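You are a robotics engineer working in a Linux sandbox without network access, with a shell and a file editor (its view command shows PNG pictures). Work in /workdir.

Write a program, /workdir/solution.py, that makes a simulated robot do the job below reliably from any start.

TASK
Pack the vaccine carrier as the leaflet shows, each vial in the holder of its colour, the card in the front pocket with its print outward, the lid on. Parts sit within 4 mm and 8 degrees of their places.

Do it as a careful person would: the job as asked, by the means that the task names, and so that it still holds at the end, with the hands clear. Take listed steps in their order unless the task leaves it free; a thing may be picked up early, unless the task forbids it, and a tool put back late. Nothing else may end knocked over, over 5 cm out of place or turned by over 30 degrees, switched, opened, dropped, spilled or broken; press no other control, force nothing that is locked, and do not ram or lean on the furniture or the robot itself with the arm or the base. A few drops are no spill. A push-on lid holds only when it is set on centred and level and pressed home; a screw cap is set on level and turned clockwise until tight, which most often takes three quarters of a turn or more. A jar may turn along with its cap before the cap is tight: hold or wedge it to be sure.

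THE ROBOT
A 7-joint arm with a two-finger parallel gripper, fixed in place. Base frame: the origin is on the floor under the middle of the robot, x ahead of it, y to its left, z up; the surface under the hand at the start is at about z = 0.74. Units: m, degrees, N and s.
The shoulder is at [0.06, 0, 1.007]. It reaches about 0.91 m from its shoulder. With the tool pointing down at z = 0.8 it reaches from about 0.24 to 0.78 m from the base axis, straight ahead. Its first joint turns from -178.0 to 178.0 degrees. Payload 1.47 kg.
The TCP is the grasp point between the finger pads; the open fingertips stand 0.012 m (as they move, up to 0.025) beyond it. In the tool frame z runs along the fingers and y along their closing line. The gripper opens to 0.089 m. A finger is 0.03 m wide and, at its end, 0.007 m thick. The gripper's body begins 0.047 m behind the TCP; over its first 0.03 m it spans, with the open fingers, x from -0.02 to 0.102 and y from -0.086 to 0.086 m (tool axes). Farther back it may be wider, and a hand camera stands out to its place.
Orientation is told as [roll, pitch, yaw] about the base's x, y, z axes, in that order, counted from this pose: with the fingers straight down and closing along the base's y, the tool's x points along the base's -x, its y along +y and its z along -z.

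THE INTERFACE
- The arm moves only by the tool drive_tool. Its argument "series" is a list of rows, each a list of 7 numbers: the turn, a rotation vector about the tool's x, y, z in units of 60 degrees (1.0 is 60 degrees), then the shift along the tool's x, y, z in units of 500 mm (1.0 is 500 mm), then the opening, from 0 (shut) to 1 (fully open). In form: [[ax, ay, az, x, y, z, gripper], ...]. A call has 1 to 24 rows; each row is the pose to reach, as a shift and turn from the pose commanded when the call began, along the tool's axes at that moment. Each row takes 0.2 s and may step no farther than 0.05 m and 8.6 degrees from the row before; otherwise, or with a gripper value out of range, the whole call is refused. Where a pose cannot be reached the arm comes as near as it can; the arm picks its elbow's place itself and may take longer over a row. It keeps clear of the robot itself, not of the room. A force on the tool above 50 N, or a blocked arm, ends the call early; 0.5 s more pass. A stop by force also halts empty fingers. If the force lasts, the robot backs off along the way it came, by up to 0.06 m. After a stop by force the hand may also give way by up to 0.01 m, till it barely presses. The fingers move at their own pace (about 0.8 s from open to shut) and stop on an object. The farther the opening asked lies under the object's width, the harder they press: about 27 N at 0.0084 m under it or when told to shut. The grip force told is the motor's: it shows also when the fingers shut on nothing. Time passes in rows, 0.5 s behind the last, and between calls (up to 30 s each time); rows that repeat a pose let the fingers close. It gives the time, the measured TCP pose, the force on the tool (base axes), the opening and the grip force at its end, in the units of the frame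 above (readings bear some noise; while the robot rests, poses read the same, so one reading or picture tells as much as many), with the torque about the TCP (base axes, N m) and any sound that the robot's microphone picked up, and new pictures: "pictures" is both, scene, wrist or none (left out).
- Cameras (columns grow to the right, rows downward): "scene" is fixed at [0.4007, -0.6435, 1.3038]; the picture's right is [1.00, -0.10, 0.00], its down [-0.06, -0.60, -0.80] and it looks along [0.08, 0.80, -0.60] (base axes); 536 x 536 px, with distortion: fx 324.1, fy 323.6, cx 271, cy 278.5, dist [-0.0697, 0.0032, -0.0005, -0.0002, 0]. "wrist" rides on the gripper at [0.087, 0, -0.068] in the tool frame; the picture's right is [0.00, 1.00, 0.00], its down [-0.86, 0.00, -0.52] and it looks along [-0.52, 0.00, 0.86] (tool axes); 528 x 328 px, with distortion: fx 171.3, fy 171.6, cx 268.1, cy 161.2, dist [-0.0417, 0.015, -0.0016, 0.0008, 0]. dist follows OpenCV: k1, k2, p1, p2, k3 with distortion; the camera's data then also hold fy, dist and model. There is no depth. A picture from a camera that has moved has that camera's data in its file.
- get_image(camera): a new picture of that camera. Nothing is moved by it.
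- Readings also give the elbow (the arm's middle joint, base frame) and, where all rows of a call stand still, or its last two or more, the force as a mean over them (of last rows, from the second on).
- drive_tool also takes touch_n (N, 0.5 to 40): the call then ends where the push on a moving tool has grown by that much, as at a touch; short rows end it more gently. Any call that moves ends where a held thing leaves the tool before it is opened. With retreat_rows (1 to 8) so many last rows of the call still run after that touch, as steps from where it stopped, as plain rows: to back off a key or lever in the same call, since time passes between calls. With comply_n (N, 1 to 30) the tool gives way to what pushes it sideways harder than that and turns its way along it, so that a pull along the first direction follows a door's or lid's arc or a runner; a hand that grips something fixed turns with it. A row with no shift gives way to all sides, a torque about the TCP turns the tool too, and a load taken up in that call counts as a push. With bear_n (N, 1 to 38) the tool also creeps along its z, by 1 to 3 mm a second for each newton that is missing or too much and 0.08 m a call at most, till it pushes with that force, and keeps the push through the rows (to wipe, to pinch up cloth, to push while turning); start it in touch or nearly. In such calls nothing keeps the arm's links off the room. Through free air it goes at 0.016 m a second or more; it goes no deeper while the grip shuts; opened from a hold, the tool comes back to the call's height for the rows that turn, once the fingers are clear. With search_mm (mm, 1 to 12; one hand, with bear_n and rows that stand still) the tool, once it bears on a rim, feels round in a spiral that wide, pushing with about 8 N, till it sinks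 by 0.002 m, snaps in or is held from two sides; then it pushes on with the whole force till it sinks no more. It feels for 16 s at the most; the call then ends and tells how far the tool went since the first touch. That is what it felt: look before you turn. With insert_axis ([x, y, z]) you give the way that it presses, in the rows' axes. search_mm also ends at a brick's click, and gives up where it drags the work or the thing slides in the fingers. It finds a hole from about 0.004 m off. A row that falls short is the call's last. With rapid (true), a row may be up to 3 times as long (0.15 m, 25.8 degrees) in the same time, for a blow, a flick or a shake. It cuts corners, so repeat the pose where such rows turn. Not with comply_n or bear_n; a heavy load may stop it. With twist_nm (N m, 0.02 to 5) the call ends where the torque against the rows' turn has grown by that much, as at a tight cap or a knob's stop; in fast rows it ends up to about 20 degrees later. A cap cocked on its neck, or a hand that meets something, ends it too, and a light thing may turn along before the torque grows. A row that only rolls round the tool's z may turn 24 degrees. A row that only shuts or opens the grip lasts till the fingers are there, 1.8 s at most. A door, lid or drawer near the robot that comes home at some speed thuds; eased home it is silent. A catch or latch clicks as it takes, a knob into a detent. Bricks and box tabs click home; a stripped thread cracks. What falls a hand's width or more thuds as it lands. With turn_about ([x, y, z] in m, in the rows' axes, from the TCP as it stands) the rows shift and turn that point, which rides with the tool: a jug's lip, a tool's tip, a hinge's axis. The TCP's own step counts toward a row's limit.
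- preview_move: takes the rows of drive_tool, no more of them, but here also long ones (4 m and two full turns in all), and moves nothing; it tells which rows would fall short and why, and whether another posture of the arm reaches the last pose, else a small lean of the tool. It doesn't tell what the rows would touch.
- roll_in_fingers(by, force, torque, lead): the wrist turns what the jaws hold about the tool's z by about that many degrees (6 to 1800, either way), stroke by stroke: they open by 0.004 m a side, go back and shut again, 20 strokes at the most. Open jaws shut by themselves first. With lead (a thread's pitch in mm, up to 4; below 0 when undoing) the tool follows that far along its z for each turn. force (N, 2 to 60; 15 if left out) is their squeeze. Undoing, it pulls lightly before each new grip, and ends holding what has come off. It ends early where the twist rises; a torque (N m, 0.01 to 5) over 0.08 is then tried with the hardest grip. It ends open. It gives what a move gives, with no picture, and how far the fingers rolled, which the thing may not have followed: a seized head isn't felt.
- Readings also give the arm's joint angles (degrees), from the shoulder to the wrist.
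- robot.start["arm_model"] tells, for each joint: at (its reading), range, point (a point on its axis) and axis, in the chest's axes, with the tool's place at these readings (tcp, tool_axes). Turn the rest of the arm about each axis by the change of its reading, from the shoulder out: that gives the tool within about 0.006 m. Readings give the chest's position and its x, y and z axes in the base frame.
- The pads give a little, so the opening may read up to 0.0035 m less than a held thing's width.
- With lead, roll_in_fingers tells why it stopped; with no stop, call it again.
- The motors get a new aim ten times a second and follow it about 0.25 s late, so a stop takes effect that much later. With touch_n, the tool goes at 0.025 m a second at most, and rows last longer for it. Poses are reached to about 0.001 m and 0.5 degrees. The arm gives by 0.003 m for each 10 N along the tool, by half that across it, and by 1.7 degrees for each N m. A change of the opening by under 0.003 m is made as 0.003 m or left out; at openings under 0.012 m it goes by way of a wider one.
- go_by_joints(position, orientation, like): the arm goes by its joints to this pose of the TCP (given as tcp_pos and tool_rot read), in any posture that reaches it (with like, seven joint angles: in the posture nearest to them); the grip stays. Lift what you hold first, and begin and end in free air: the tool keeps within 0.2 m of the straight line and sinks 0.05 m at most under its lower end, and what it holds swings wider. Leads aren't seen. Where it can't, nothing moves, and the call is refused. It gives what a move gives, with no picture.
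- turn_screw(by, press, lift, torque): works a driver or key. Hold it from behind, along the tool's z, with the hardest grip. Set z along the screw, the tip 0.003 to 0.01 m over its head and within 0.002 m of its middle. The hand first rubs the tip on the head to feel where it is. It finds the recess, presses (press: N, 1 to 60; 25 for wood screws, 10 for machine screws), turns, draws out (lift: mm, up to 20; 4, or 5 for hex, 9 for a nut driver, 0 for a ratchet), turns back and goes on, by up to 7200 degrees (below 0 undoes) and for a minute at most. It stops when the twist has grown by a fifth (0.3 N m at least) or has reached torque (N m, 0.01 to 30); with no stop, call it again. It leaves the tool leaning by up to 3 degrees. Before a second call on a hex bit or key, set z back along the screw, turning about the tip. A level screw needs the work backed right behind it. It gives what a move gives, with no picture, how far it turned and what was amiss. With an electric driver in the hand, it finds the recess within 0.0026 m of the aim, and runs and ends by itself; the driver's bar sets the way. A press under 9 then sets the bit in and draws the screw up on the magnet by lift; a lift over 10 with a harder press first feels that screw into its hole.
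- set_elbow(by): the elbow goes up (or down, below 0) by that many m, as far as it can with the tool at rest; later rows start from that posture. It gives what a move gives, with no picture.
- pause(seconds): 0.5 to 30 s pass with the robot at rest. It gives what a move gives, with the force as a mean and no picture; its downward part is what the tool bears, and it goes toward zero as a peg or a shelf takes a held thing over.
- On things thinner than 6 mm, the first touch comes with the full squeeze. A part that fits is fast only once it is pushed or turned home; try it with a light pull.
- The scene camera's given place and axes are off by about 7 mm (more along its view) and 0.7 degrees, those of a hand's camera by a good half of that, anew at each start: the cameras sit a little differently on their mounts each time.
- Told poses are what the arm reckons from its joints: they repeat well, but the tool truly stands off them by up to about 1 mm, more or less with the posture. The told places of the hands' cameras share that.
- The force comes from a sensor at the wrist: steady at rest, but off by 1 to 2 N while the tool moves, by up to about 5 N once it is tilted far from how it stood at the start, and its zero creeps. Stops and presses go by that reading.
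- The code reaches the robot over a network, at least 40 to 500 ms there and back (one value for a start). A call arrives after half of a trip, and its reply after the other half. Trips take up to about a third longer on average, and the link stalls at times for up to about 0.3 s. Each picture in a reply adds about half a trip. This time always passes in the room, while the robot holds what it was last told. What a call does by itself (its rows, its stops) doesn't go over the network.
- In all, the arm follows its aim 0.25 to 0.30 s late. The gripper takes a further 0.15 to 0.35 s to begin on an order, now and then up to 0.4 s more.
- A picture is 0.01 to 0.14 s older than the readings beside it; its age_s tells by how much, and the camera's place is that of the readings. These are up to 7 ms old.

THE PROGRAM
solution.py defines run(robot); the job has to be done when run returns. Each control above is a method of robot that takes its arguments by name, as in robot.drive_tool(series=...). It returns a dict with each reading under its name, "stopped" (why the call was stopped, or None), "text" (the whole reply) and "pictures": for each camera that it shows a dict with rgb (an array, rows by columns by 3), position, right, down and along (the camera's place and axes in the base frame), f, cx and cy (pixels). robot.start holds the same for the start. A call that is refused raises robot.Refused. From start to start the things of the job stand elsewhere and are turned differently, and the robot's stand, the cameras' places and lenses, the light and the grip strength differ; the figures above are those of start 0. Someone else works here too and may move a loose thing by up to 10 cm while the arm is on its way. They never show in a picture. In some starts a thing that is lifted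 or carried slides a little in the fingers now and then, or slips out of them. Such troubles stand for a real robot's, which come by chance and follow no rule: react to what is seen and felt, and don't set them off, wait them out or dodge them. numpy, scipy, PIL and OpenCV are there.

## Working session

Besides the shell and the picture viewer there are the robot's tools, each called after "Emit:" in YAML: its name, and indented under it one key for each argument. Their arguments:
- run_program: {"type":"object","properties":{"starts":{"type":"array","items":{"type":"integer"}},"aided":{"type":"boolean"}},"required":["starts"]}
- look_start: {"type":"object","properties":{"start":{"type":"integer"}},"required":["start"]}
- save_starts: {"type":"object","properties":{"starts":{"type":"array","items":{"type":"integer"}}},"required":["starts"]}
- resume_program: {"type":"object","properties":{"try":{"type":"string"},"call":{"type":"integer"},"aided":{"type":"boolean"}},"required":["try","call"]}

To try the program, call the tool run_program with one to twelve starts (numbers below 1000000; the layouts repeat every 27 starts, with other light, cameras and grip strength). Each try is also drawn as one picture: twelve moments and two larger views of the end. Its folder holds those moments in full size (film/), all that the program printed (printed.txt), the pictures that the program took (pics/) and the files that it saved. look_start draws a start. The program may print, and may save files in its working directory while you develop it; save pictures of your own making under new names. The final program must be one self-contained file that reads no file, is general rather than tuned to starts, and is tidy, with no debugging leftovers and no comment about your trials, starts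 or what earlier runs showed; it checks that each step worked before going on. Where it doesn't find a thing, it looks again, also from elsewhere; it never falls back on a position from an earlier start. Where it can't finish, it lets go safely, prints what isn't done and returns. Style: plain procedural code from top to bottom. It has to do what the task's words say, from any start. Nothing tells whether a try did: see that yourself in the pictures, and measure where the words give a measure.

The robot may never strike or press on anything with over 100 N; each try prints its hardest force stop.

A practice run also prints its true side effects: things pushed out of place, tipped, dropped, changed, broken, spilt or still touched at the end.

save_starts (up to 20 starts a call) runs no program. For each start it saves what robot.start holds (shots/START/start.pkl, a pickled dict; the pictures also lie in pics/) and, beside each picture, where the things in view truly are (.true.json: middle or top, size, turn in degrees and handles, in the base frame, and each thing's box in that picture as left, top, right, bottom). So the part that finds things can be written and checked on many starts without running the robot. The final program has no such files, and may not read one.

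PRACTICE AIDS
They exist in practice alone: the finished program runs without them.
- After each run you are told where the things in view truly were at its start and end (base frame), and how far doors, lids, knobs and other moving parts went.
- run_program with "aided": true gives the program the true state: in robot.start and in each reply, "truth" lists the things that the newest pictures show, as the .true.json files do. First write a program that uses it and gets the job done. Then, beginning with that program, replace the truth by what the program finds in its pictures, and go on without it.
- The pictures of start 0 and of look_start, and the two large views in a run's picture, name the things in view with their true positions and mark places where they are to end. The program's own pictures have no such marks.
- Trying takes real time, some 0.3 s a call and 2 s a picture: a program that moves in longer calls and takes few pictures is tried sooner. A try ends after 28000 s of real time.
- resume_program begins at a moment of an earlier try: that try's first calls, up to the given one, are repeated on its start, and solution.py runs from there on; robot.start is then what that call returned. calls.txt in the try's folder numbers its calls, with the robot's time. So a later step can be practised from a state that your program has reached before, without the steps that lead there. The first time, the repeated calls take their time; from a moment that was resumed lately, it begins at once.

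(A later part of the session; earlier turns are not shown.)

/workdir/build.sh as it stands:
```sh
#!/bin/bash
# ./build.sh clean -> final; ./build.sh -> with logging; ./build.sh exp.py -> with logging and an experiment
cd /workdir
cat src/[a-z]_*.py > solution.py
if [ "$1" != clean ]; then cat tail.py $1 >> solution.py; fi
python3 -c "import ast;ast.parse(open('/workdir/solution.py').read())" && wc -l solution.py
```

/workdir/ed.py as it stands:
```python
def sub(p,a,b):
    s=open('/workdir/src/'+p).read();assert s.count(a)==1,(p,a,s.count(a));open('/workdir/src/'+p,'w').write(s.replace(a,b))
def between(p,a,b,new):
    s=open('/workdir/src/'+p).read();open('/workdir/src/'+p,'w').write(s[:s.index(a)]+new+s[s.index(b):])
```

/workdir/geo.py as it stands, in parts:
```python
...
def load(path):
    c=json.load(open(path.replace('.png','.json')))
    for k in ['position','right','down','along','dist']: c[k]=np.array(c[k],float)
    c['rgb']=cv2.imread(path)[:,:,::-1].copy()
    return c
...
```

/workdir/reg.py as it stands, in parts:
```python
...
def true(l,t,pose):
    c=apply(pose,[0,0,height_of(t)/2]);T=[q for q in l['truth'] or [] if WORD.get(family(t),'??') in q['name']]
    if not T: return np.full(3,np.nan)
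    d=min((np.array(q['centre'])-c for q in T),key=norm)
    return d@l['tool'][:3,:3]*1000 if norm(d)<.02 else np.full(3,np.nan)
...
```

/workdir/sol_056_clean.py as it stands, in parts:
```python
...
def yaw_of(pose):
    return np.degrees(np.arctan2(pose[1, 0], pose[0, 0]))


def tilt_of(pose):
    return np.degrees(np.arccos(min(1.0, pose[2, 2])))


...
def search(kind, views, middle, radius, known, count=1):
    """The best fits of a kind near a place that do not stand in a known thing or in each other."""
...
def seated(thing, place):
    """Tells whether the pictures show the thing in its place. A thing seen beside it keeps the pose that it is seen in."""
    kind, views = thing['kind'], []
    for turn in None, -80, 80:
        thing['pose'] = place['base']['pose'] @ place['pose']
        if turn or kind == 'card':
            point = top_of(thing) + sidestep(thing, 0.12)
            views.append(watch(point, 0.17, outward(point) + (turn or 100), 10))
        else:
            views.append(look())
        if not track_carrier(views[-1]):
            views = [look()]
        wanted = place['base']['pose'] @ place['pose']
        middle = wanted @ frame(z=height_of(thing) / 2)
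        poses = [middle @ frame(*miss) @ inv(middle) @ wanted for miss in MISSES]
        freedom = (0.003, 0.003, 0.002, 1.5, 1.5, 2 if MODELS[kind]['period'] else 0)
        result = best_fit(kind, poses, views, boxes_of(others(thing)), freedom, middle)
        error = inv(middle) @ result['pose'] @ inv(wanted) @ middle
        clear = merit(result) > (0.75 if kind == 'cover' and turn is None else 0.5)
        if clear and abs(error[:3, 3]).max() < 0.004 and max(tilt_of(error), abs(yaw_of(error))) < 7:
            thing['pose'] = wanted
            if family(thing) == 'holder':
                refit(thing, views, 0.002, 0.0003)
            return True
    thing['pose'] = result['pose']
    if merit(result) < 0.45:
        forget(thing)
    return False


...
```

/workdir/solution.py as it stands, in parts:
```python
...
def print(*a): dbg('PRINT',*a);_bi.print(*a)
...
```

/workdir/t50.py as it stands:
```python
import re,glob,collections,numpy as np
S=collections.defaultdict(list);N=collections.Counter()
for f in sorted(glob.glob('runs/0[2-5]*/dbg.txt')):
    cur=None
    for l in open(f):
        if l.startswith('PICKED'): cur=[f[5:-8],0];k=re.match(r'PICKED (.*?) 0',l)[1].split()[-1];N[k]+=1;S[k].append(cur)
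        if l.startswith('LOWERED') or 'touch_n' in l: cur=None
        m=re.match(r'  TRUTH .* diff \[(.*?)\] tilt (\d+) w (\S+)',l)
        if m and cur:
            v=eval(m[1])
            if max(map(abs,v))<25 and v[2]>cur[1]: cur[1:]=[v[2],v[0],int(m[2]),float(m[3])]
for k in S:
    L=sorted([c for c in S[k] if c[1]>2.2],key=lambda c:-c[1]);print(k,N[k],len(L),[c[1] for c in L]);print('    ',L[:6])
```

```bash
cd /workdir && python3 t50.py | cut -c1-420; sed -i 's#runs/0\[2-5\]\*#runs/058*#' t50.py && python3 t50.py | cut -c1-300; sed -i 's#runs/058\*#runs/0[2-5]*#' t50.py; cat src/c_motion.py
```

```text
cover 294 4 [10.1, 7.7, 4.2, 3.5]
     [['028_start44', 10.1, -2.2, 1, 0.0528], ['025_start22', 7.7, -0.8, 0, 0.0501], ['028_start41', 4.2, 0.4, 0, 0.0515], ['045_start2031', 3.5, -0.4, 0, 0.0158]]
holder 303 13 [4.8, 4.5, 4.3, 4.1, 4.0, 4.0, 3.5, 3.5, 2.8, 2.7, 2.6, 2.3, 2.3]
     [['028_start44', 4.8, -0.3, 3, 0.0336], ['042_start2007', 4.5, -0.1, 3, 0.0336], ['042_start1024', 4.3, 0.0, 3, 0.0336], ['045_start2032', 4.1, 0.1, 3, 0.0336], ['033_start72', 4.0, -1.6, 3, 0.0337], ['045_start2039', 4.0, -1.4, 3, 0.0336]]
vial 1165 18 [5.2, 4.9, 3.9, 3.8, 3.7, 3.5, 2.9, 2.9, 2.9, 2.8, 2.8, 2.7, 2.6, 2.5, 2.5, 2.4, 2.4, 2.3]
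     [['028_start33', 5.2, -0.2, 0, 0.0173], ['045_start2032', 4.9, -0.0, 0, 0.0172], ['048_start2052', 3.9, -1.6, 0, 0.0171], ['033_start72', 3.8, -1.2, 0, 0.0173], ['047_start2036', 3.7, -0.6, 0, 0.0172], ['046_start2042', 3.5, -0.2, 0, 0.0172]]
thermometer 135 18 [13.2, 10.5, 6.5, 5.5, 5.5, 5.0, 4.8, 4.4, 4.1, 4.0, 3.4, 3.3, 2.9, 2.7, 2.7, 2.4, 2.3, 2.3]
     [['024_start119', 13.2, -1.1, 0, 0.0499], ['055_start3023', 10.5, -2.1, 1, 0.05], ['039_start1028', 6.5, -1.0, 0, 0.05], ['033_start64', 5.5, -1.2, 0, 0.05], ['039_start1022', 5.5, -0.8, 0, 0.018], ['045_start2032', 5.0, -0.4, 0, 0.05]]
pack 535 36 [12.5, 8.3, 7.3, 7.2, 6.7, 6.5, 6.4, 6.3, 6.2, 6.0, 6.0, 6.0, 5.9, 5.5, 5.5, 5.5, 5.5, 5.4, 5.2, 5.2, 5.1, 5.0, 4.8, 4.8, 4.6, 4.5, 3.9, 3.9, 3.4, 2.8, 2.7, 2.7, 2.6, 2.5, 2.4, 2.3]
     [['021_start21', 12.5, -3.0, 0, 0.0229], ['024_start110', 8.3, 0.3, 0, 0.0228], ['024_start109', 7.3, -2.5, 0, 0.0228], ['024_start109', 7.2, -0.7, 0, 0.0228], ['055_start3092', 6.7, -1.5, 0, 0.0229], ['021_start21', 6.5, -1.8, 0, 0.0229]]
card 129 1 [3.4]
     [['045_start2039', 3.4, 0.4, 1, 0.0015]]
lid 165 1 [3.6]
     [['048_start2051', 3.6, -1.0, 14, 0.018]]
holder 24 1 [2.6]
     [['058_start5013', 2.6, 0.4, 3, 0.0337]]
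vial 96 1 [2.4]
     [['058_start5016', 2.4, 0.4, 0, 0.0173]]
thermometer 12 0 []
     []
pack 49 2 [6.0, 5.5]
     [['058_start5018', 6.0, -1.7, 0, 0.0229], ['058_start5018', 5.5, -0.1, 0, 0.0229]]
cover 12 0 []
     []
card 12 0 []
     []
lid 12 0 []
     []
# ---------------------------------------------------------------- moving the arm

REACH, FOLDED, FULL_OPENING = 0.638, 0.22, 0.0897
HOME, PLAIN_POSTURE = (0.42, 0.08, 1.08, -168), [12, -15, 0, 110, 0, 80, 0]


def note(reply):
    STATE['reply'] = reply
    STATE['tool'] = frame(*reply['tcp_pos'], *reply['tool_rot'][::-1]) @ DOWN
    if STATE['held']:
        STATE['held']['pose'] = STATE['tool'] @ STATE['held']['hold']
    return reply


def stretch(tool):
    """How far this tool pose stretches the arm, from the shoulder to the wrist."""
    wrist = tool[:3, 3] - 0.247 * tool[:3, 2] - STATE['shoulder']
    along = wrist @ tool[:3, 2]
    return np.hypot(along, norm(wrist - along * tool[:3, 2]) - 0.076)


def within_reach(tool):
    inward = frame(*(-0.001 * unit(tool[:2, 3] - STATE['shoulder'][:2])))
    while stretch(tool) > REACH + 0.002 and norm(tool[:2, 3]) > 0.3:
        tool = inward @ tool
    return tool


def arm_boxes(tool, width):
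    """The hand and the wrist, which stands off the tool's axis toward the shoulder."""
    x, y, _ = apply(inv(tool), STATE['shoulder'])
    wrist = moved(box(-0.04, 0.105, -0.075, 0.075, -0.28, -0.21), frame(yaw=np.degrees(np.arctan2(y, x))))
    return moved(np.concatenate([hand_boxes(width), wrist]), tool)


def outward(point):
    """The heading over this point that leaves the last joint in the middle of its range."""
    return 180 + np.degrees(np.arctan2(point[1], point[0] - STATE['shoulder'][0]))


def coordinates(tool, last_joint=0.0):
    """Place, heading, pitch and roll; the heading is counted the way the last joint can turn."""
    roll, pitch, heading = Rotation.from_matrix((tool @ DOWN)[:3, :3]).as_euler('xyz', degrees=True)
    middle = outward(tool[:3, 3]) - last_joint
    return np.array([*tool[:3, 3], middle + wrap(heading - middle), pitch, roll])


def feels_foam():
    """Foam gives way to the fingers and shows only by a faint, noisy grip force."""
    return (STATE['reply']['gripper_force'] > 0.45
            or any(note(STATE['robot'].pause(seconds=0.5))['gripper_force'] > 0.45 for _ in range(3)))


def slipped(thing):
    if thing['kind'] == 'cover':
        return not feels_foam()
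    return STATE['reply']['width'] < STATE['opening'] + 0.4 * (thing['grip']['width'] - STATE['opening'])


def drive(poses, **options):
    """Runs the poses as rows. Tells whether a touch ended them; a slip or any other stop is raised."""
    rows = []
    for pose in poses:
        step = inv(STATE['tool']) @ pose
        turn = Rotation.from_matrix(step[:3, :3]).as_rotvec(degrees=True)
        rows.append([float(value) for value in (*turn / 60, *step[:3, 3] / 0.5, STATE['opening'] / FULL_OPENING)])
    reply = note(STATE['robot'].drive_tool(series=rows, **options))
    stop, held = reply['stopped'] or '', STATE['held']
    if held and slipped(held):
        STATE['held'] = None
        forget(held)
        raise RuntimeError(f"the {held['kind']} slipped out of the fingers")
    if stop and 'as was asked' not in stop and 'left the tool' not in stop:
        STATE['headroom'] = min(STATE['headroom'] + 0.02, 0.065)
        raise RuntimeError('the arm was stopped on its way')
    return 'as was asked' in stop


def glide(goal, pace=0.04, **options):
    """Moves along a straight line, pace m a row at the most. Tells whether a touch ended the move."""
    for _ in range(12):
        start = coordinates(STATE['tool'], STATE['reply']['joint angles'][6])
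        change = coordinates(goal) - start
        count = max(norm(change[:3]) / pace, (abs(change[3]) + norm(change[4:])) / 7.5, 1)
        shares = np.linspace(0, 1, int(np.ceil(count)) + 1)[1:]
        if pace > 0.01 and count > 1:
            shares = np.cumsum(np.hstack([0.3, 0.7, np.ones(len(shares) - 1), 0.7, 0.3]))
            shares /= shares[-1]
        poses = [within_reach(frame(*(start + share * change)) @ DOWN) for share in shares[:22]]
        if drive(poses + poses[-1:] * 2, **options):
            return True
        if STATE['reply']['stopped']:
            continue
        if norm(STATE['tool'][:3, 3] - poses[-1][:3, 3]) > 0.008:
            break
        if len(shares) <= 22:
            return False
    STATE['awkward'] = True
    raise RuntimeError('the arm fell short of its goal')


def set_opening(width):
    STATE['opening'] = float(np.clip(width, 0, FULL_OPENING))
    for _ in range(3):
        drive([STATE['tool']] * 3)
        if not STATE['reply']['stopped']:
            break
    return STATE['reply']['width']


def raised(tool, height):
    return frame(z=height) @ tool


def backed(tool, distance):
    """The tool pose, drawn back upward in the plane of its pads."""
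    closing = tool[:3, 1]
    return frame(*(distance * unit([0, 0, 1] - closing[2] * closing))) @ tool


def overhead(tool):
    """The tool pose, raised till the hand and its load pass over everything on the table."""
    boxes = hand_boxes(STATE['opening'])
    held, headroom = STATE['held'], STATE['headroom']
    if held:
        boxes = np.concatenate([boxes, moved(MODELS[held['kind']]['boxes'], held['hold'])])
        headroom += 0.002 * abs(held['grip']['roll'])
    top = max([STATE['table'] + RIM] + [-lowest(moved(boxes_of([thing]), DOWN)) for thing in others(held)])
    return raised(tool, max(0.0, top + headroom - lowest(moved(boxes, tool))))


def go_up(pace=0.04):
    above = overhead(STATE['tool'])
    if above[2, 3] > STATE['tool'][2, 3] + 0.002:
        glide(above, pace)


def travel(goal):
    """Goes up, across and down to a pose."""
    go_up()
    glide(overhead(goal))
    if overhead(goal)[2, 3] > goal[2, 3] + 0.001:
        glide(goal)


def unwind():
    """Brings an arm that has worked itself into an awkward posture back to its plain one, high above the table."""
    if STATE['awkward'] or abs(STATE['reply']['joint angles'][2]) > 80:
        go_up()
        lift = np.clip(HOME[2] - STATE['tool'][2, 3], 0, 0.08)
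        drive([raised(STATE['tool'], lift * row / 4) for row in range(1, 5)])
        STATE['awkward'] = False
        try:
            note(STATE['robot'].go_by_joints(position=list(HOME[:3]), orientation=[0, 0, HOME[3]], like=PLAIN_POSTURE))
        except STATE['robot'].Refused:
            print('The arm cannot change its posture from here and keeps it for now.')


def look():
    picture = STATE['robot'].get_image(camera='wrist')['pictures']['wrist']
    return make_view(picture, STATE['tool'], STATE['reply']['width'])


def watch(point, distance, heading, pitch, roll=0.0):
    """Takes a picture with the point in the clear part of the wrist camera's view."""
    if not STATE['held']:
        unwind()
    back = frame(*(np.array([0.26, 0, -0.966]) * distance - STATE['camera']))
    while pitch > 0 and stretch(frame(*point, heading, pitch, roll) @ DOWN @ back) < FOLDED:
        pitch -= 3
    tool = within_reach(frame(*point, heading, pitch, roll) @ DOWN @ back)
    while gap(arm_boxes(tool, STATE['opening']), boxes_of(others(STATE['held']))) < 0.012:
        tool = within_reach(raised(tool, 0.01))
    travel(overhead(tool) if STATE['held'] else tool)
    return look()
```

```bash
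cd /workdir && python3 - <<'E'
from ed import sub
sub('f_handle.py',"""        if clear and abs(error[:3, 3]).max() < 0.004 and max(tilt_of(error), abs(yaw_of(error))) < 7:
""","""        # Nothing can lie under its seat, so a depth below it is mostly the pictures' error.
        offset = max(*abs(error[:2, 3]), error[2, 3], -error[2, 3] / 2)
        if clear and offset < 0.004 and max(tilt_of(error), abs(yaw_of(error))) < 7:
""")
E
./build.sh clean && diff solution.py sol_056_clean.py; awk '{ if (length($0)>135) print FILENAME": "FNR": "length($0) }' solution.py; python3 - <<'E'
import ast,re,collections
s=open('/workdir/solution.py').read();t=ast.parse(s)
names=[n.name for n in t.body if isinstance(n,ast.FunctionDef)]+[x.id for n in t.body if isinstance(n,ast.Assign) for tt in n.targets for x in ast.walk(tt) if isinstance(x,ast.Name)]
print('unused',[n for n in names if len(re.findall(r'\b'+n+r'\b',s))<2],'dups',[n for n,c in collections.Counter(names).items() if c>1])
print([l for l in s.split('\n') if re.search(r'truth|open\(|pickle|dbg|debug|trial|import ',l)])
E
cp solution.py sol_059_clean.py; md5sum solution.py
```

```text
1385 solution.py
220c220
<     return model([block(0.011, 0.011, 0, 0.033), block(0.0085, 0.0085, 0.033, 0.047)], edges, marks, 0)
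---
>     return model([block(0.011, 0.011, 0, 0.036), block(0.0085, 0.0085, 0.036, 0.047)], edges, marks, 0)
882,884c882
<         # The grip holds best with the fingertips down at the shoulder, which takes more room between the vials.
<         return [grasp(0.017, (0, 0, z), h, p, cost=cost)
<                 for h in range(30, 331, 30) for p in PITCHES for z, cost in ((0.035 + dip(p) / 2, 0), (0.039, 8))]
---
>         return [grasp(0.017, (0, 0, 0.039), h, p) for h in range(30, 331, 30) for p in PITCHES]
1178,1180c1176
<         # Nothing can lie under its seat, so a depth below it is mostly the pictures' error.
<         offset = max(*abs(error[:2, 3]), error[2, 3], -error[2, 3] / 2)
<         if clear and offset < 0.004 and max(tilt_of(error), abs(yaw_of(error))) < 7:
---
>         if clear and abs(error[:3, 3]).max() < 0.004 and max(tilt_of(error), abs(yaw_of(error))) < 7:
unused [] dups []
['import cv2', 'import numpy as np', 'from numpy.linalg import inv, norm', 'from scipy.spatial.transform import Rotation']
c9e25a8277a8e1112c695eef0af3f513  solution.py
```

Emit:
run_program:
  starts: [5023,5024,5025,5026,5027,5028,5029,5030,5031,5032,5033,5034]

```text
start 5023: the program ran to its end; ended at 913 s after 475 calls; force stops 0; side effects: none; picture: runs/059_start5023/film.png
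truly, at the start (base frame, m): vaccine carrier middle [0.565, 0.198, 0.814], turned -91.0 degrees; coolant pack middle [0.472, -0.031, 0.799], turned -91.0 degrees; coolant pack middle [0.534, -0.032, 0.799], turned -91.0 degrees; coolant pack middle [0.596, -0.033, 0.799], turned -91.0 degrees; coolant pack middle [0.658, -0.033, 0.799], turned -91.0 degrees; green vial holder middle [0.484, 0.607, 0.758], turned -87.0 degrees; green-capped vial middle [0.426, 0.656, 0.767], turned -117.0 degrees; green-capped vial middle [0.432, 0.545, 0.767], turned -92.0 degrees; green-capped vial middle [0.434, 0.508, 0.767], turned -67.0 degrees; green-capped vial middle [0.438, 0.434, 0.767], turned -42.0 degrees; orange vial holder middle [0.492, 0.451, 0.758], turned -87.0 degrees; orange-capped vial middle [0.428, 0.619, 0.767], turned -117.0 degrees; orange-capped vial middle [0.43, 0.582, 0.767], turned -92.0 degrees; orange-capped vial middle [0.436, 0.471, 0.767], turned -67.0 degrees; orange-capped vial middle [0.44, 0.397, 0.767], turned -42.0 degrees; carrier thermometer middle [0.516, -0.226, 0.769], turned -117.0 degrees
truly, at the end (base frame, m): vaccine carrier middle [0.564, 0.198, 0.814], turned -91.0 degrees; record card middle [0.439, 0.2, 0.848], turned -91.0 degrees; carrier lid middle [0.567, 0.197, 0.911], turned -91.0 degrees; coolant tray middle [0.565, -0.112, 0.757], turned -91.0 degrees
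The carrier is packed.

start 5024: the program ran to its end; ended at 971 s after 489 calls; force stops 0; side effects: none; picture: runs/059_start5024/film.png
truly, at the start (base frame, m): vaccine carrier middle [0.524, 0.049, 0.814], turned -87.0 degrees; coolant pack middle [0.422, -0.185, 0.799], turned -90.0 degrees; coolant pack middle [0.484, -0.185, 0.799], turned -90.0 degrees; coolant pack middle [0.546, -0.185, 0.799], turned -90.0 degrees; coolant pack middle [0.608, -0.185, 0.799], turned -90.0 degrees; green vial holder middle [0.444, 0.436, 0.758], turned -92.0 degrees; green-capped vial middle [0.39, 0.49, 0.767], turned -122.0 degrees; green-capped vial middle [0.387, 0.379, 0.767], turned -97.0 degrees; green-capped vial middle [0.386, 0.342, 0.767], turned -72.0 degrees; green-capped vial middle [0.384, 0.268, 0.767], turned -47.0 degrees; orange vial holder middle [0.439, 0.281, 0.758], turned -92.0 degrees; orange-capped vial middle [0.389, 0.453, 0.767], turned -122.0 degrees; orange-capped vial middle [0.388, 0.416, 0.767], turned -97.0 degrees; orange-capped vial middle [0.385, 0.305, 0.767], turned -72.0 degrees; orange-capped vial middle [0.383, 0.231, 0.767], turned -47.0 degrees; carrier thermometer middle [0.412, -0.3, 0.769], turned 35.0 degrees
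truly, at the end (base frame, m): vaccine carrier middle [0.525, 0.049, 0.814], turned -87.0 degrees; record card middle [0.4, 0.042, 0.848], turned -87.0 degrees; carrier lid middle [0.527, 0.049, 0.911], turned -87.0 degrees; vial tray middle [0.415, 0.359, 0.746], turned -92.0 degrees
The carrier is packed.

start 5025: the program ran to its end; ended at 962 s after 484 calls; force stops 0; side effects: none; picture: runs/059_start5025/film.png
truly, at the start (base frame, m): vaccine carrier middle [0.694, 0.093, 0.814], turned -89.0 degrees; coolant pack middle [0.573, -0.142, 0.799], turned -90.0 degrees; coolant pack middle [0.635, -0.141, 0.799], turned -90.0 degrees; coolant pack middle [0.697, -0.141, 0.799], turned -90.0 degrees; coolant pack middle [0.759, -0.14, 0.799], turned -90.0 degrees; green vial holder middle [0.585, 0.483, 0.758], turned -88.0 degrees; green-capped vial middle [0.528, 0.533, 0.767], turned -118.0 degrees; green-capped vial middle [0.532, 0.423, 0.767], turned -93.0 degrees; green-capped vial middle [0.533, 0.386, 0.767], turned -68.0 degrees; green-capped vial middle [0.535, 0.312, 0.767], turned -43.0 degrees; orange vial holder middle [0.59, 0.327, 0.758], turned -88.0 degrees; orange-capped vial middle [0.529, 0.496, 0.767], turned -118.0 degrees; orange-capped vial middle [0.53, 0.46, 0.767], turned -93.0 degrees; orange-capped vial middle [0.534, 0.349, 0.767], turned -68.0 degrees; orange-capped vial middle [0.536, 0.275, 0.767], turned -43.0 degrees; carrier thermometer middle [0.508, -0.319, 0.765], turned -86.0 degrees
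truly, at the end (base frame, m): vaccine carrier middle [0.694, 0.093, 0.814], turned -89.0 degrees; record card middle [0.569, 0.092, 0.848], turned -89.0 degrees; carrier lid middle [0.696, 0.092, 0.911], turned -89.0 degrees
The carrier is packed.

start 5026: the program ran to its end; ended at 1052 s after 499 calls; force stops 0; side effects: none; picture: runs/059_start5026/film.png
truly, at the start (base frame, m): vaccine carrier middle [0.572, 0.148, 0.814], turned -88.0 degrees; coolant pack middle [0.422, -0.085, 0.799], turned -90.0 degrees; coolant pack middle [0.484, -0.085, 0.799], turned -90.0 degrees; coolant pack middle [0.546, -0.085, 0.799], turned -90.0 degrees; coolant pack middle [0.608, -0.085, 0.799], turned -90.0 degrees; green vial holder middle [0.432, 0.538, 0.758], turned -90.0 degrees; green-capped vial middle [0.377, 0.59, 0.767], turned -120.0 degrees; green-capped vial middle [0.377, 0.479, 0.767], turned -95.0 degrees; green-capped vial middle [0.377, 0.442, 0.767], turned -70.0 degrees; green-capped vial middle [0.377, 0.368, 0.767], turned -45.0 degrees; orange vial holder middle [0.432, 0.382, 0.758], turned -90.0 degrees; orange-capped vial middle [0.377, 0.553, 0.767], turned -120.0 degrees; orange-capped vial middle [0.377, 0.516, 0.767], turned -95.0 degrees; orange-capped vial middle [0.377, 0.405, 0.767], turned -70.0 degrees; orange-capped vial middle [0.377, 0.331, 0.767], turned -45.0 degrees; carrier thermometer middle [0.463, -0.205, 0.769], turned -90.0 degrees
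truly, at the end (base frame, m): vaccine carrier middle [0.572, 0.148, 0.814], turned -88.0 degrees; record card middle [0.447, 0.144, 0.848], turned -88.0 degrees; carrier lid middle [0.575, 0.148, 0.911], turned -88.0 degrees; coolant tray middle [0.515, -0.165, 0.757], turned -90.0 degrees
Setback: the cover is not where it was.
The carrier is packed.

start 5027: the program ran to its end; ended at 1192 s after 509 calls; force stops 0; side effects: none; picture: runs/059_start5027/film.png
truly, at the start (base frame, m): vaccine carrier middle [0.655, 0.05, 0.814], turned -90.0 degrees; coolant pack middle [0.522, -0.185, 0.799], turned -90.0 degrees; coolant pack middle [0.584, -0.185, 0.799], turned -90.0 degrees; coolant pack middle [0.646, -0.185, 0.799], turned -90.0 degrees; coolant pack middle [0.708, -0.185, 0.799], turned -90.0 degrees; green vial holder middle [0.541, 0.457, 0.758], turned -94.0 degrees; green-capped vial middle [0.49, 0.513, 0.767], turned -124.0 degrees; green-capped vial middle [0.482, 0.403, 0.767], turned -99.0 degrees; green-capped vial middle [0.48, 0.366, 0.767], turned -74.0 degrees; green-capped vial middle [0.474, 0.292, 0.767], turned -49.0 degrees; orange vial holder middle [0.53, 0.302, 0.758], turned -94.0 degrees; orange-capped vial middle [0.487, 0.476, 0.767], turned -124.0 degrees; orange-capped vial middle [0.485, 0.439, 0.767], turned -99.0 degrees; orange-capped vial middle [0.477, 0.329, 0.767], turned -74.0 degrees; orange-capped vial middle [0.472, 0.255, 0.767], turned -49.0 degrees; carrier thermometer middle [0.448, -0.068, 0.765], turned -85.0 degrees
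truly, at the end (base frame, m): vaccine carrier middle [0.655, 0.05, 0.814], turned -90.0 degrees; record card middle [0.53, 0.05, 0.848], turned -90.0 degrees; carrier lid middle [0.658, 0.05, 0.911], turned -90.0 degrees
Setback: the green holder slipped out of the fingers.
The carrier is packed.

start 5028: the program ran to its end; ended at 1066 s after 478 calls; force stops 0; side effects: none; picture: runs/059_start5028/film.png
truly, at the start (base frame, m): vaccine carrier middle [0.607, 0.241, 0.814], turned -91.0 degrees; coolant pack middle [0.472, 0.015, 0.799], turned -90.0 degrees; coolant pack middle [0.534, 0.015, 0.799], turned -90.0 degrees; coolant pack middle [0.596, 0.015, 0.799], turned -90.0 degrees; coolant pack middle [0.658, 0.015, 0.799], turned -90.0 degrees; green vial holder middle [0.482, 0.638, 0.758], turned -90.0 degrees; green-capped vial middle [0.427, 0.69, 0.767], turned -120.0 degrees; green-capped vial middle [0.427, 0.579, 0.767], turned -95.0 degrees; green-capped vial middle [0.427, 0.542, 0.767], turned -70.0 degrees; green-capped vial middle [0.427, 0.468, 0.767], turned -45.0 degrees; orange vial holder middle [0.482, 0.482, 0.758], turned -90.0 degrees; orange-capped vial middle [0.427, 0.653, 0.767], turned -120.0 degrees; orange-capped vial middle [0.427, 0.616, 0.767], turned -95.0 degrees; orange-capped vial middle [0.427, 0.505, 0.767], turned -70.0 degrees; orange-capped vial middle [0.427, 0.431, 0.767], turned -45.0 degrees; carrier thermometer middle [0.524, -0.107, 0.769], turned 77.0 degrees
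truly, at the end (base frame, m): vaccine carrier middle [0.607, 0.241, 0.814], turned -91.0 degrees; record card middle [0.482, 0.245, 0.848], turned -91.0 degrees; carrier lid middle [0.609, 0.24, 0.911], turned -92.0 degrees; coolant tray middle [0.565, -0.065, 0.757], turned -90.0 degrees
The carrier is packed.

start 5029: the program ran to its end; ended at 981 s after 493 calls; force stops 0; side effects: none; picture: runs/059_start5029/film.png
truly, at the start (base frame, m): vaccine carrier middle [0.524, 0.196, 0.814], turned -92.0 degrees; coolant pack middle [0.422, -0.035, 0.799], turned -90.0 degrees; coolant pack middle [0.484, -0.035, 0.799], turned -90.0 degrees; coolant pack middle [0.546, -0.035, 0.799], turned -90.0 degrees; coolant pack middle [0.608, -0.035, 0.799], turned -90.0 degrees; green vial holder middle [0.43, 0.598, 0.758], turned -87.0 degrees; green-capped vial middle [0.372, 0.647, 0.767], turned -117.0 degrees; green-capped vial middle [0.378, 0.536, 0.767], turned -92.0 degrees; green-capped vial middle [0.379, 0.499, 0.767], turned -67.0 degrees; green-capped vial middle [0.383, 0.425, 0.767], turned -42.0 degrees; orange vial holder middle [0.437, 0.442, 0.758], turned -87.0 degrees; orange-capped vial middle [0.374, 0.61, 0.767], turned -117.0 degrees; orange-capped vial middle [0.376, 0.573, 0.767], turned -92.0 degrees; orange-capped vial middle [0.381, 0.462, 0.767], turned -67.0 degrees; orange-capped vial middle [0.385, 0.388, 0.767], turned -42.0 degrees; carrier thermometer middle [0.472, -0.211, 0.769], turned -93.0 degrees
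truly, at the end (base frame, m): vaccine carrier middle [0.524, 0.196, 0.814], turned -92.0 degrees; record card middle [0.399, 0.2, 0.848], turned -92.0 degrees; carrier lid middle [0.527, 0.195, 0.911], turned -92.0 degrees; coolant tray middle [0.515, -0.115, 0.757], turned -90.0 degrees
Setback: the lid is not where it was.
The carrier is packed.

start 5030: the program ran to its end; ended at 961 s after 487 calls; force stops 0; side effects: none; picture: runs/059_start5030/film.png
truly, at the start (base frame, m): vaccine carrier middle [0.672, 0.04, 0.814], turned -91.0 degrees; coolant pack middle [0.522, -0.185, 0.799], turned -90.0 degrees; coolant pack middle [0.584, -0.185, 0.799], turned -90.0 degrees; coolant pack middle [0.646, -0.185, 0.799], turned -90.0 degrees; coolant pack middle [0.708, -0.185, 0.799], turned -90.0 degrees; green vial holder middle [0.54, 0.459, 0.758], turned -94.0 degrees; green-capped vial middle [0.489, 0.514, 0.767], turned -124.0 degrees; green-capped vial middle [0.481, 0.404, 0.767], turned -99.0 degrees; green-capped vial middle [0.478, 0.367, 0.767], turned -74.0 degrees; green-capped vial middle [0.473, 0.293, 0.767], turned -49.0 degrees; orange vial holder middle [0.529, 0.303, 0.758], turned -94.0 degrees; orange-capped vial middle [0.486, 0.478, 0.767], turned -124.0 degrees; orange-capped vial middle [0.483, 0.441, 0.767], turned -99.0 degrees; orange-capped vial middle [0.476, 0.33, 0.767], turned -74.0 degrees; orange-capped vial middle [0.47, 0.256, 0.767], turned -49.0 degrees; carrier thermometer middle [0.563, -0.305, 0.769], turned -90.0 degrees
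truly, at the end (base frame, m): vaccine carrier middle [0.673, 0.04, 0.814], turned -90.0 degrees; record card middle [0.548, 0.041, 0.848], turned -90.0 degrees; carrier lid middle [0.676, 0.04, 0.911], turned -91.0 degrees
The carrier is packed.

start 5031: the program ran to its end; ended at 994 s after 488 calls; force stops 0; side effects: none; picture: runs/059_start5031/film.png
truly, at the start (base frame, m): vaccine carrier middle [0.678, 0.049, 0.814], turned -87.0 degrees; coolant pack middle [0.572, -0.185, 0.799], turned -90.0 degrees; coolant pack middle [0.634, -0.185, 0.799], turned -90.0 degrees; coolant pack middle [0.696, -0.185, 0.799], turned -90.0 degrees; coolant pack middle [0.758, -0.185, 0.799], turned -90.0 degrees; green vial holder middle [0.584, 0.437, 0.758], turned -92.0 degrees; green-capped vial middle [0.531, 0.491, 0.767], turned -122.0 degrees; green-capped vial middle [0.527, 0.38, 0.767], turned -97.0 degrees; green-capped vial middle [0.526, 0.343, 0.767], turned -72.0 degrees; green-capped vial middle [0.523, 0.269, 0.767], turned -47.0 degrees; orange vial holder middle [0.579, 0.281, 0.758], turned -92.0 degrees; orange-capped vial middle [0.53, 0.454, 0.767], turned -122.0 degrees; orange-capped vial middle [0.529, 0.417, 0.767], turned -97.0 degrees; orange-capped vial middle [0.525, 0.306, 0.767], turned -72.0 degrees; orange-capped vial middle [0.522, 0.232, 0.767], turned -47.0 degrees; carrier thermometer middle [0.613, -0.305, 0.769], turned -90.0 degrees
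truly, at the end (base frame, m): vaccine carrier middle [0.678, 0.049, 0.814], turned -87.0 degrees; record card middle [0.553, 0.042, 0.848], turned -87.0 degrees; carrier lid middle [0.681, 0.05, 0.911], turned 93.0 degrees
The carrier is packed.

start 5032: the program ran to its end; ended at 936 s after 493 calls; force stops 0; side effects: none; picture: runs/059_start5032/film.png
truly, at the start (base frame, m): vaccine carrier middle [0.644, 0.189, 0.814], turned -90.0 degrees; coolant pack middle [0.522, -0.035, 0.799], turned -90.0 degrees; coolant pack middle [0.584, -0.035, 0.799], turned -90.0 degrees; coolant pack middle [0.646, -0.035, 0.799], turned -90.0 degrees; coolant pack middle [0.708, -0.035, 0.799], turned -90.0 degrees; green vial holder middle [0.542, 0.571, 0.758], turned -90.0 degrees; green-capped vial middle [0.487, 0.623, 0.767], turned -120.0 degrees; green-capped vial middle [0.487, 0.512, 0.767], turned -95.0 degrees; green-capped vial middle [0.486, 0.475, 0.767], turned -70.0 degrees; green-capped vial middle [0.486, 0.401, 0.767], turned -45.0 degrees; orange vial holder middle [0.541, 0.415, 0.758], turned -90.0 degrees; orange-capped vial middle [0.487, 0.586, 0.767], turned -120.0 degrees; orange-capped vial middle [0.487, 0.549, 0.767], turned -95.0 degrees; orange-capped vial middle [0.486, 0.438, 0.767], turned -70.0 degrees; orange-capped vial middle [0.485, 0.364, 0.767], turned -45.0 degrees; carrier thermometer middle [0.511, -0.135, 0.769], turned 170.0 degrees
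truly, at the end (base frame, m): vaccine carrier middle [0.644, 0.189, 0.814], turned -90.0 degrees; record card middle [0.52, 0.191, 0.848], turned -90.0 degrees; carrier lid middle [0.647, 0.189, 0.911], turned -91.0 degrees; coolant tray middle [0.615, -0.115, 0.757], turned -90.0 degrees
The carrier is packed.

start 5033: the program ran to its end; ended at 950 s after 483 calls; force stops 0; side effects: none; picture: runs/059_start5033/film.png
truly, at the start (base frame, m): vaccine carrier middle [0.713, 0.146, 0.814], turned -91.0 degrees; coolant pack middle [0.572, -0.085, 0.799], turned -90.0 degrees; coolant pack middle [0.634, -0.085, 0.799], turned -90.0 degrees; coolant pack middle [0.696, -0.085, 0.799], turned -90.0 degrees; coolant pack middle [0.758, -0.085, 0.799], turned -90.0 degrees; green vial holder middle [0.592, 0.558, 0.758], turned -90.0 degrees; green-capped vial middle [0.536, 0.61, 0.767], turned -120.0 degrees; green-capped vial middle [0.537, 0.499, 0.767], turned -95.0 degrees; green-capped vial middle [0.537, 0.462, 0.767], turned -70.0 degrees; green-capped vial middle [0.537, 0.388, 0.767], turned -45.0 degrees; orange vial holder middle [0.592, 0.402, 0.758], turned -90.0 degrees; orange-capped vial middle [0.537, 0.573, 0.767], turned -120.0 degrees; orange-capped vial middle [0.537, 0.536, 0.767], turned -95.0 degrees; orange-capped vial middle [0.537, 0.425, 0.767], turned -70.0 degrees; orange-capped vial middle [0.537, 0.351, 0.767], turned -45.0 degrees; carrier thermometer middle [0.584, -0.188, 0.769], turned -11.0 degrees
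truly, at the end (base frame, m): vaccine carrier middle [0.713, 0.146, 0.814], turned -91.0 degrees; record card middle [0.59, 0.149, 0.848], turned -91.0 degrees; carrier lid middle [0.716, 0.145, 0.911], turned -91.0 degrees
The carrier is packed.

start 5034: the program ran to its end; ended at 1017 s after 476 calls; force stops 0; side effects: none; picture: runs/059_start5034/film.png
truly, at the start (base frame, m): vaccine carrier middle [0.65, 0.098, 0.814], turned -93.0 degrees; coolant pack middle [0.522, -0.135, 0.799], turned -90.0 degrees; coolant pack middle [0.584, -0.135, 0.799], turned -90.0 degrees; coolant pack middle [0.646, -0.135, 0.799], turned -90.0 degrees; coolant pack middle [0.708, -0.135, 0.799], turned -90.0 degrees; green vial holder middle [0.545, 0.499, 0.758], turned -90.0 degrees; green-capped vial middle [0.49, 0.551, 0.767], turned -120.0 degrees; green-capped vial middle [0.491, 0.44, 0.767], turned -95.0 degrees; green-capped vial middle [0.491, 0.403, 0.767], turned -70.0 degrees; green-capped vial middle [0.491, 0.329, 0.767], turned -45.0 degrees; orange vial holder middle [0.546, 0.343, 0.758], turned -90.0 degrees; orange-capped vial middle [0.49, 0.514, 0.767], turned -120.0 degrees; orange-capped vial middle [0.49, 0.477, 0.767], turned -95.0 degrees; orange-capped vial middle [0.491, 0.366, 0.767], turned -70.0 degrees; orange-capped vial middle [0.491, 0.292, 0.767], turned -45.0 degrees; carrier thermometer middle [0.563, -0.255, 0.769], turned -90.0 degrees
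truly, at the end (base frame, m): vaccine carrier middle [0.65, 0.098, 0.814], turned -93.0 degrees; record card middle [0.526, 0.104, 0.848], turned -93.0 degrees; carrier lid middle [0.653, 0.098, 0.911], turned -93.0 degrees
The carrier is packed.
```

View /workdir/runs/059_start5031/film.png

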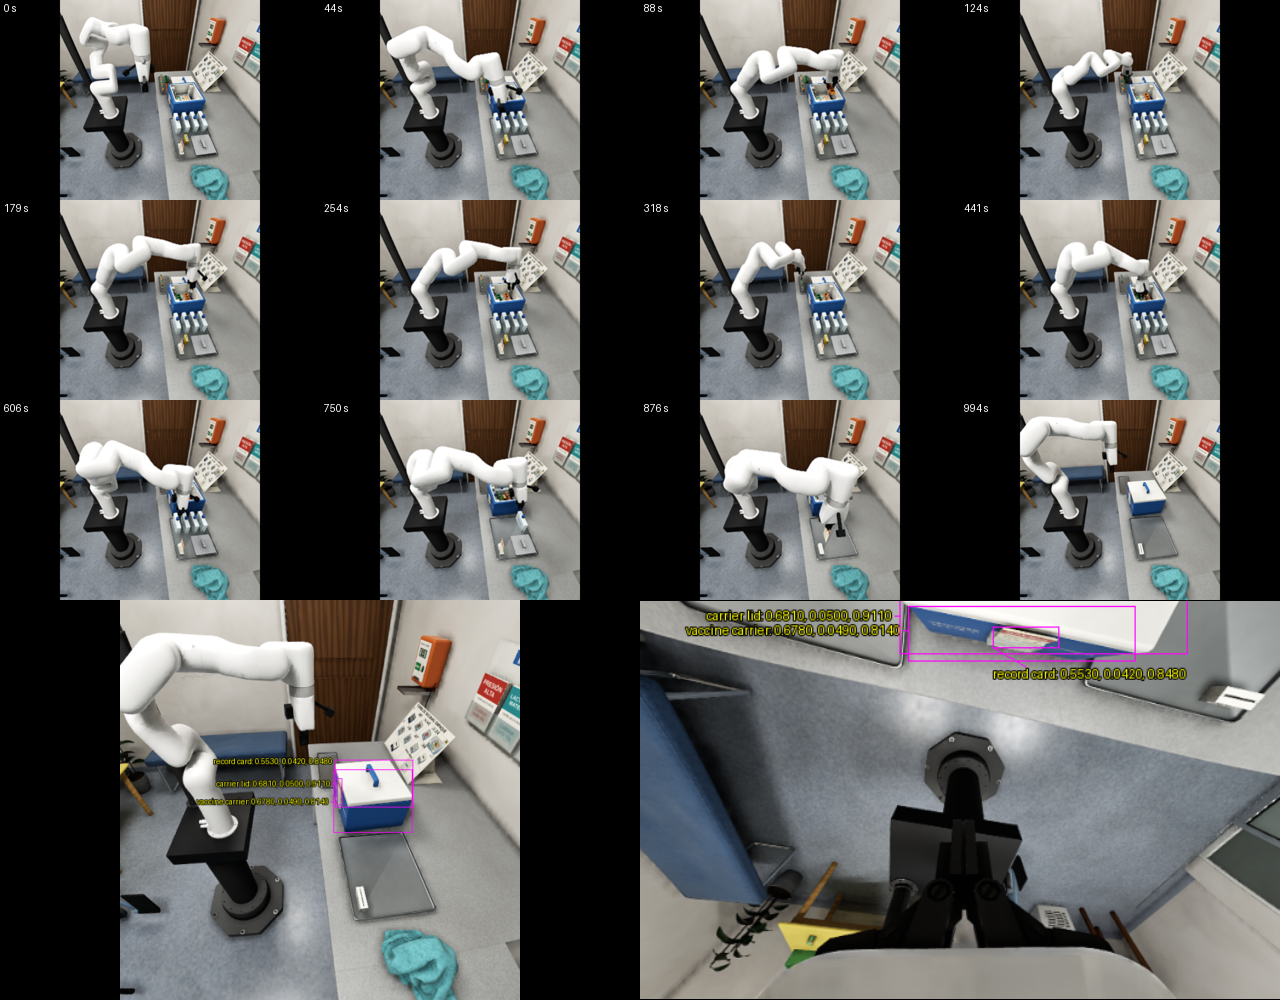

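```bash
cd /workdir && python3 - <<'E'
import json,glob,collections
L=collections.defaultdict(set)
for f in glob.glob('shots/*/pics/*.true.json'):
    s=int(f.split('/')[1]);d=json.load(open(f));T=d['things'] if isinstance(d,dict) else d
    for t in T:
        if 'lid' in t['name']: L[s%27].add(round(t['yaw']))
print(sorted(L.items()))
E
ls runs/059_start5031 runs/059_start5031/pics | head -20; ls runs/059_start5031/pics | wc -l; grep -n "def lid_model" -A22 src/a_models.py
```

```text
[(0, {-90}), (6, {-92}), (15, {-91})]
runs/059_start5031:
calls.txt
film
film.png
pics
printed.txt
solution.py

runs/059_start5031/pics:
000_scene.json
000_scene.png
000_wrist.json
000_wrist.png
005_wrist.json
005_wrist.png
008_wrist.json
008_wrist.png
010_wrist.json
010_wrist.png
013_wrist.json
190
269:def lid_model():
270-    edges = [outline(0.1247, 0.1247, 0.028, (14, 14), LIGHT, 25), outline(0.0085, 0.054, 0.063, (3, 14), TINT['blue'], 35, FAR),
271-             outline(0.0073, 0.040, 0.052, (0, 12), TINT['blue'], 25, NEAR)]
272-    marks = spots('blue', (0,), np.linspace(-0.045, 0.045, 7), 0.065)
273-    marks += spots('plain', (-0.1, -0.05, 0.05, 0.1), (-0.1, 0.1), 0.030)
274-    return model([block(0.125, 0.125, 0.009, 0.030), block(0.101, 0.101, 0, 0.009), block(0.0085, 0.055, 0.030, 0.065)],
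275-                 edges, marks, 180)
276-
277-
278-MODELS = {'empty carrier': carrier_model(True), 'carrier': carrier_model(False), 'lid': lid_model(), 'pack': pack_model(),
279-          'green holder': holder_model('green'), 'orange holder': holder_model('orange'),
280-          'green vial': vial_model('green'), 'orange vial': vial_model('orange'),
281-          'fallen green vial': fallen_vial_model('green'), 'fallen orange vial': fallen_vial_model('orange'),
282-          'thermometer': thermometer_model(), 'card': card_model(), 'cover': cover_model(False), 'held cover': cover_model(True)}
283-COUNTS = {'lid': 1, 'pack': 4, 'green holder': 1, 'orange holder': 1, 'green vial': 4, 'orange vial': 4,
284-          'thermometer': 1, 'card': 1, 'cover': 1}
285-
286-
287-def boxes_of(things):
288-    return np.concatenate([np.zeros((0, 5, 3))] + [moved(MODELS[t['kind']]['boxes'], t['pose']) for t in things])
289-
290-
291-def others(thing):
```

```bash
cd /workdir && cat runs/059_start5031/pics/005_wrist.json | head -c 500; echo; ls -t *.png | head -20; cat > inside.py <<'E'
import sys,glob,json,cv2,numpy as np
import re
run=sys.argv[1];C=eval(sys.argv[2]);tiles=[]
for d,(cx,cy) in zip(sorted(glob.glob(f'runs/{run}_*')),C):
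    fs=sorted(glob.glob(d+'/pics/*_wrist.json'));best=None
    for f in fs[-22:]:
        j=json.load(open(f));p=np.array(j['position'])
        if np.hypot(p[0]-cx,p[1]-cy)>.13: continue
        R=np.array([j['right'],j['down'],j['along']]);g=np.linspace(.135,-.135,320)
        P=np.stack([*np.meshgrid(cx+g,cy+g,indexing='ij'),np.full((320,320),.83)],-1).reshape(-1,3)
        K=np.array([[j['f'] if 'f' in j else j['fx'],0,j['cx']],[0,j['fy'],j['cy']],[0,0,1]])
        uv=cv2.projectPoints((P-p)@R.T,np.zeros(3),np.zeros(3),K,np.array(j['dist'],float))[0].reshape(320,320,2).astype(np.float32)
        im=cv2.remap(cv2.imread(f[:-4]+'png'),uv[...,0],uv[...,1],cv2.INTER_CUBIC)
        m=im[90:230,90:230].astype(int);o=((m[...,2]-m[...,0]>60)).mean()
        if o>.05: best=im
    cv2.putText(best,d[-4:],(4,16),0,.55,(0,255,255),2);tiles.append(best)
while len(tiles)%4: tiles.append(tiles[0]*0)
cv2.imwrite('inside.png',np.vstack([np.hstack(tiles[i:i+4]) for i in range(0,len(tiles),4)]))
E
python3 inside.py 059 "[(.565,.198),(.524,.049),(.694,.093),(.572,.148),(.655,.05),(.607,.241),(.524,.196),(.672,.04),(.678,.049),(.644,.189),(.713,.146),(.65,.098)]"
```

```text
{"position": [0.5468, 0.1068, 1.1867], "right": [0.2106, -0.9775, -0.003], "down": [-0.9647, -0.2083, 0.1609], "along": [-0.1579, -0.031, -0.987], "f": 171.3, "cx": 268.1, "cy": 161.2, "fy": 171.6, "dist": [-0.0417, 0.015, -0.0016, 0.0008, 0], "model": "radial", "age_s": 0.129}ls: cannot access '*.png': No such file or directory
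Traceback (most recent call last):
  File "/workdir/inside.py", line 18, in <module>
    cv2.imwrite('inside.png',np.vstack([np.hstack(tiles[i:i+4]) for i in range(0,len(tiles),4)]))
                                        ~~~~~~~~~^^^^^^^^^^^^^^
ValueError: all the input arrays must have same number of dimensions, but the array at index 0 has 1 dimension(s) and the array at index 2 has 3 dimension(s)
```

View /workdir/inside.png

```text
The path /workdir/inside.png does not exist. Please provide a valid path.
```

```bash
cd /workdir && sed -i 's/if o>.05: best=im/if o>.02 and ((m[...,1]-m[...,2]>20)\&(m[...,1]>m[...,0])).mean()>.01: best=im/; s/fs\[-22:\]/fs[-30:]/; s/m\[...,2\]-m\[...,0\]>60/m[...,2]-m[...,0]>45/' inside.py && python3 inside.py 059 "[(.565,.198),(.524,.049),(.694,.093),(.572,.148),(.655,.05),(.607,.241),(.524,.196),(.672,.04),(.678,.049),(.644,.189),(.713,.146),(.65,.098)]"; find . -maxdepth 2 -iname "*leaf*" | head; ls /tmp/*leaf* 2>/dev/null
```

```text
Traceback (most recent call last):
  File "/workdir/inside.py", line 18, in <module>
    cv2.imwrite('inside.png',np.vstack([np.hstack(tiles[i:i+4]) for i in range(0,len(tiles),4)]))
                                        ~~~~~~~~~^^^^^^^^^^^^^^
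ValueError: all the input arrays must have same number of dimensions, but the array at index 0 has 3 dimension(s) and the array at index 3 has 1 dimension(s)
```

View /workdir/inside.png

```text
The path /workdir/inside.png does not exist. Please provide a valid path.
```

```bash
cd /workdir && cat > inside.py <<'E'
import sys,glob,json,cv2,numpy as np
run=sys.argv[1];C=eval(sys.argv[2]);tiles=[]
for d,(cx,cy) in zip(sorted(glob.glob(f'runs/{run}_*')),C):
    fs=sorted(glob.glob(d+'/pics/*_wrist.json'));J=[json.load(open(f)) for f in fs]
    far=[j['position'][1]<cy-.2 for j in J]
    begins=[i for i in range(1,len(J)) if far[i] and not far[i-1]]
    i=begins[-2]-1
    while np.hypot(J[i]['position'][0]-cx,J[i]['position'][1]-cy)>.2 or J[i]['position'][2]>1.1 or far[i]: i-=1
    j=J[i];p=np.array(j['position']);R=np.array([j['right'],j['down'],j['along']]);g=np.linspace(.15,-.15,320)
    P=np.stack([*np.meshgrid(cx+g,cy+g,indexing='ij'),np.full((320,320),.85)],-1).reshape(-1,3)
    K=np.array([[j['f'],0,j['cx']],[0,j['fy'],j['cy']],[0,0,1]])
    uv=cv2.projectPoints((P-p)@R.T,np.zeros(3),np.zeros(3),K,np.array(j['dist'],float))[0].reshape(320,320,2).astype(np.float32)
    im=cv2.remap(cv2.imread(fs[i][:-4]+'png'),uv[...,0],uv[...,1],cv2.INTER_CUBIC)
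    cv2.putText(im,d[-4:],(4,16),0,.55,(0,255,255),2);tiles.append(im);print(d,len(J)-i,end='; ')
while len(tiles)%4: tiles.append(tiles[0]*0)
cv2.imwrite('inside.png',np.vstack([np.hstack(tiles[i:i+4]) for i in range(0,len(tiles),4)]))
E
python3 inside.py 059 "[(.565,.198),(.524,.049),(.694,.093),(.572,.148),(.655,.05),(.607,.241),(.524,.196),(.672,.04),(.678,.049),(.644,.189),(.713,.146),(.65,.098)]"
```

```text
runs/059_start5023 16; runs/059_start5024 15; runs/059_start5025 17; runs/059_start5026 20; runs/059_start5027 16; runs/059_start5028 15; runs/059_start5029 21; runs/059_start5030 16; runs/059_start5031 16; runs/059_start5032 18; runs/059_start5033 16; runs/059_start5034 15; 
```

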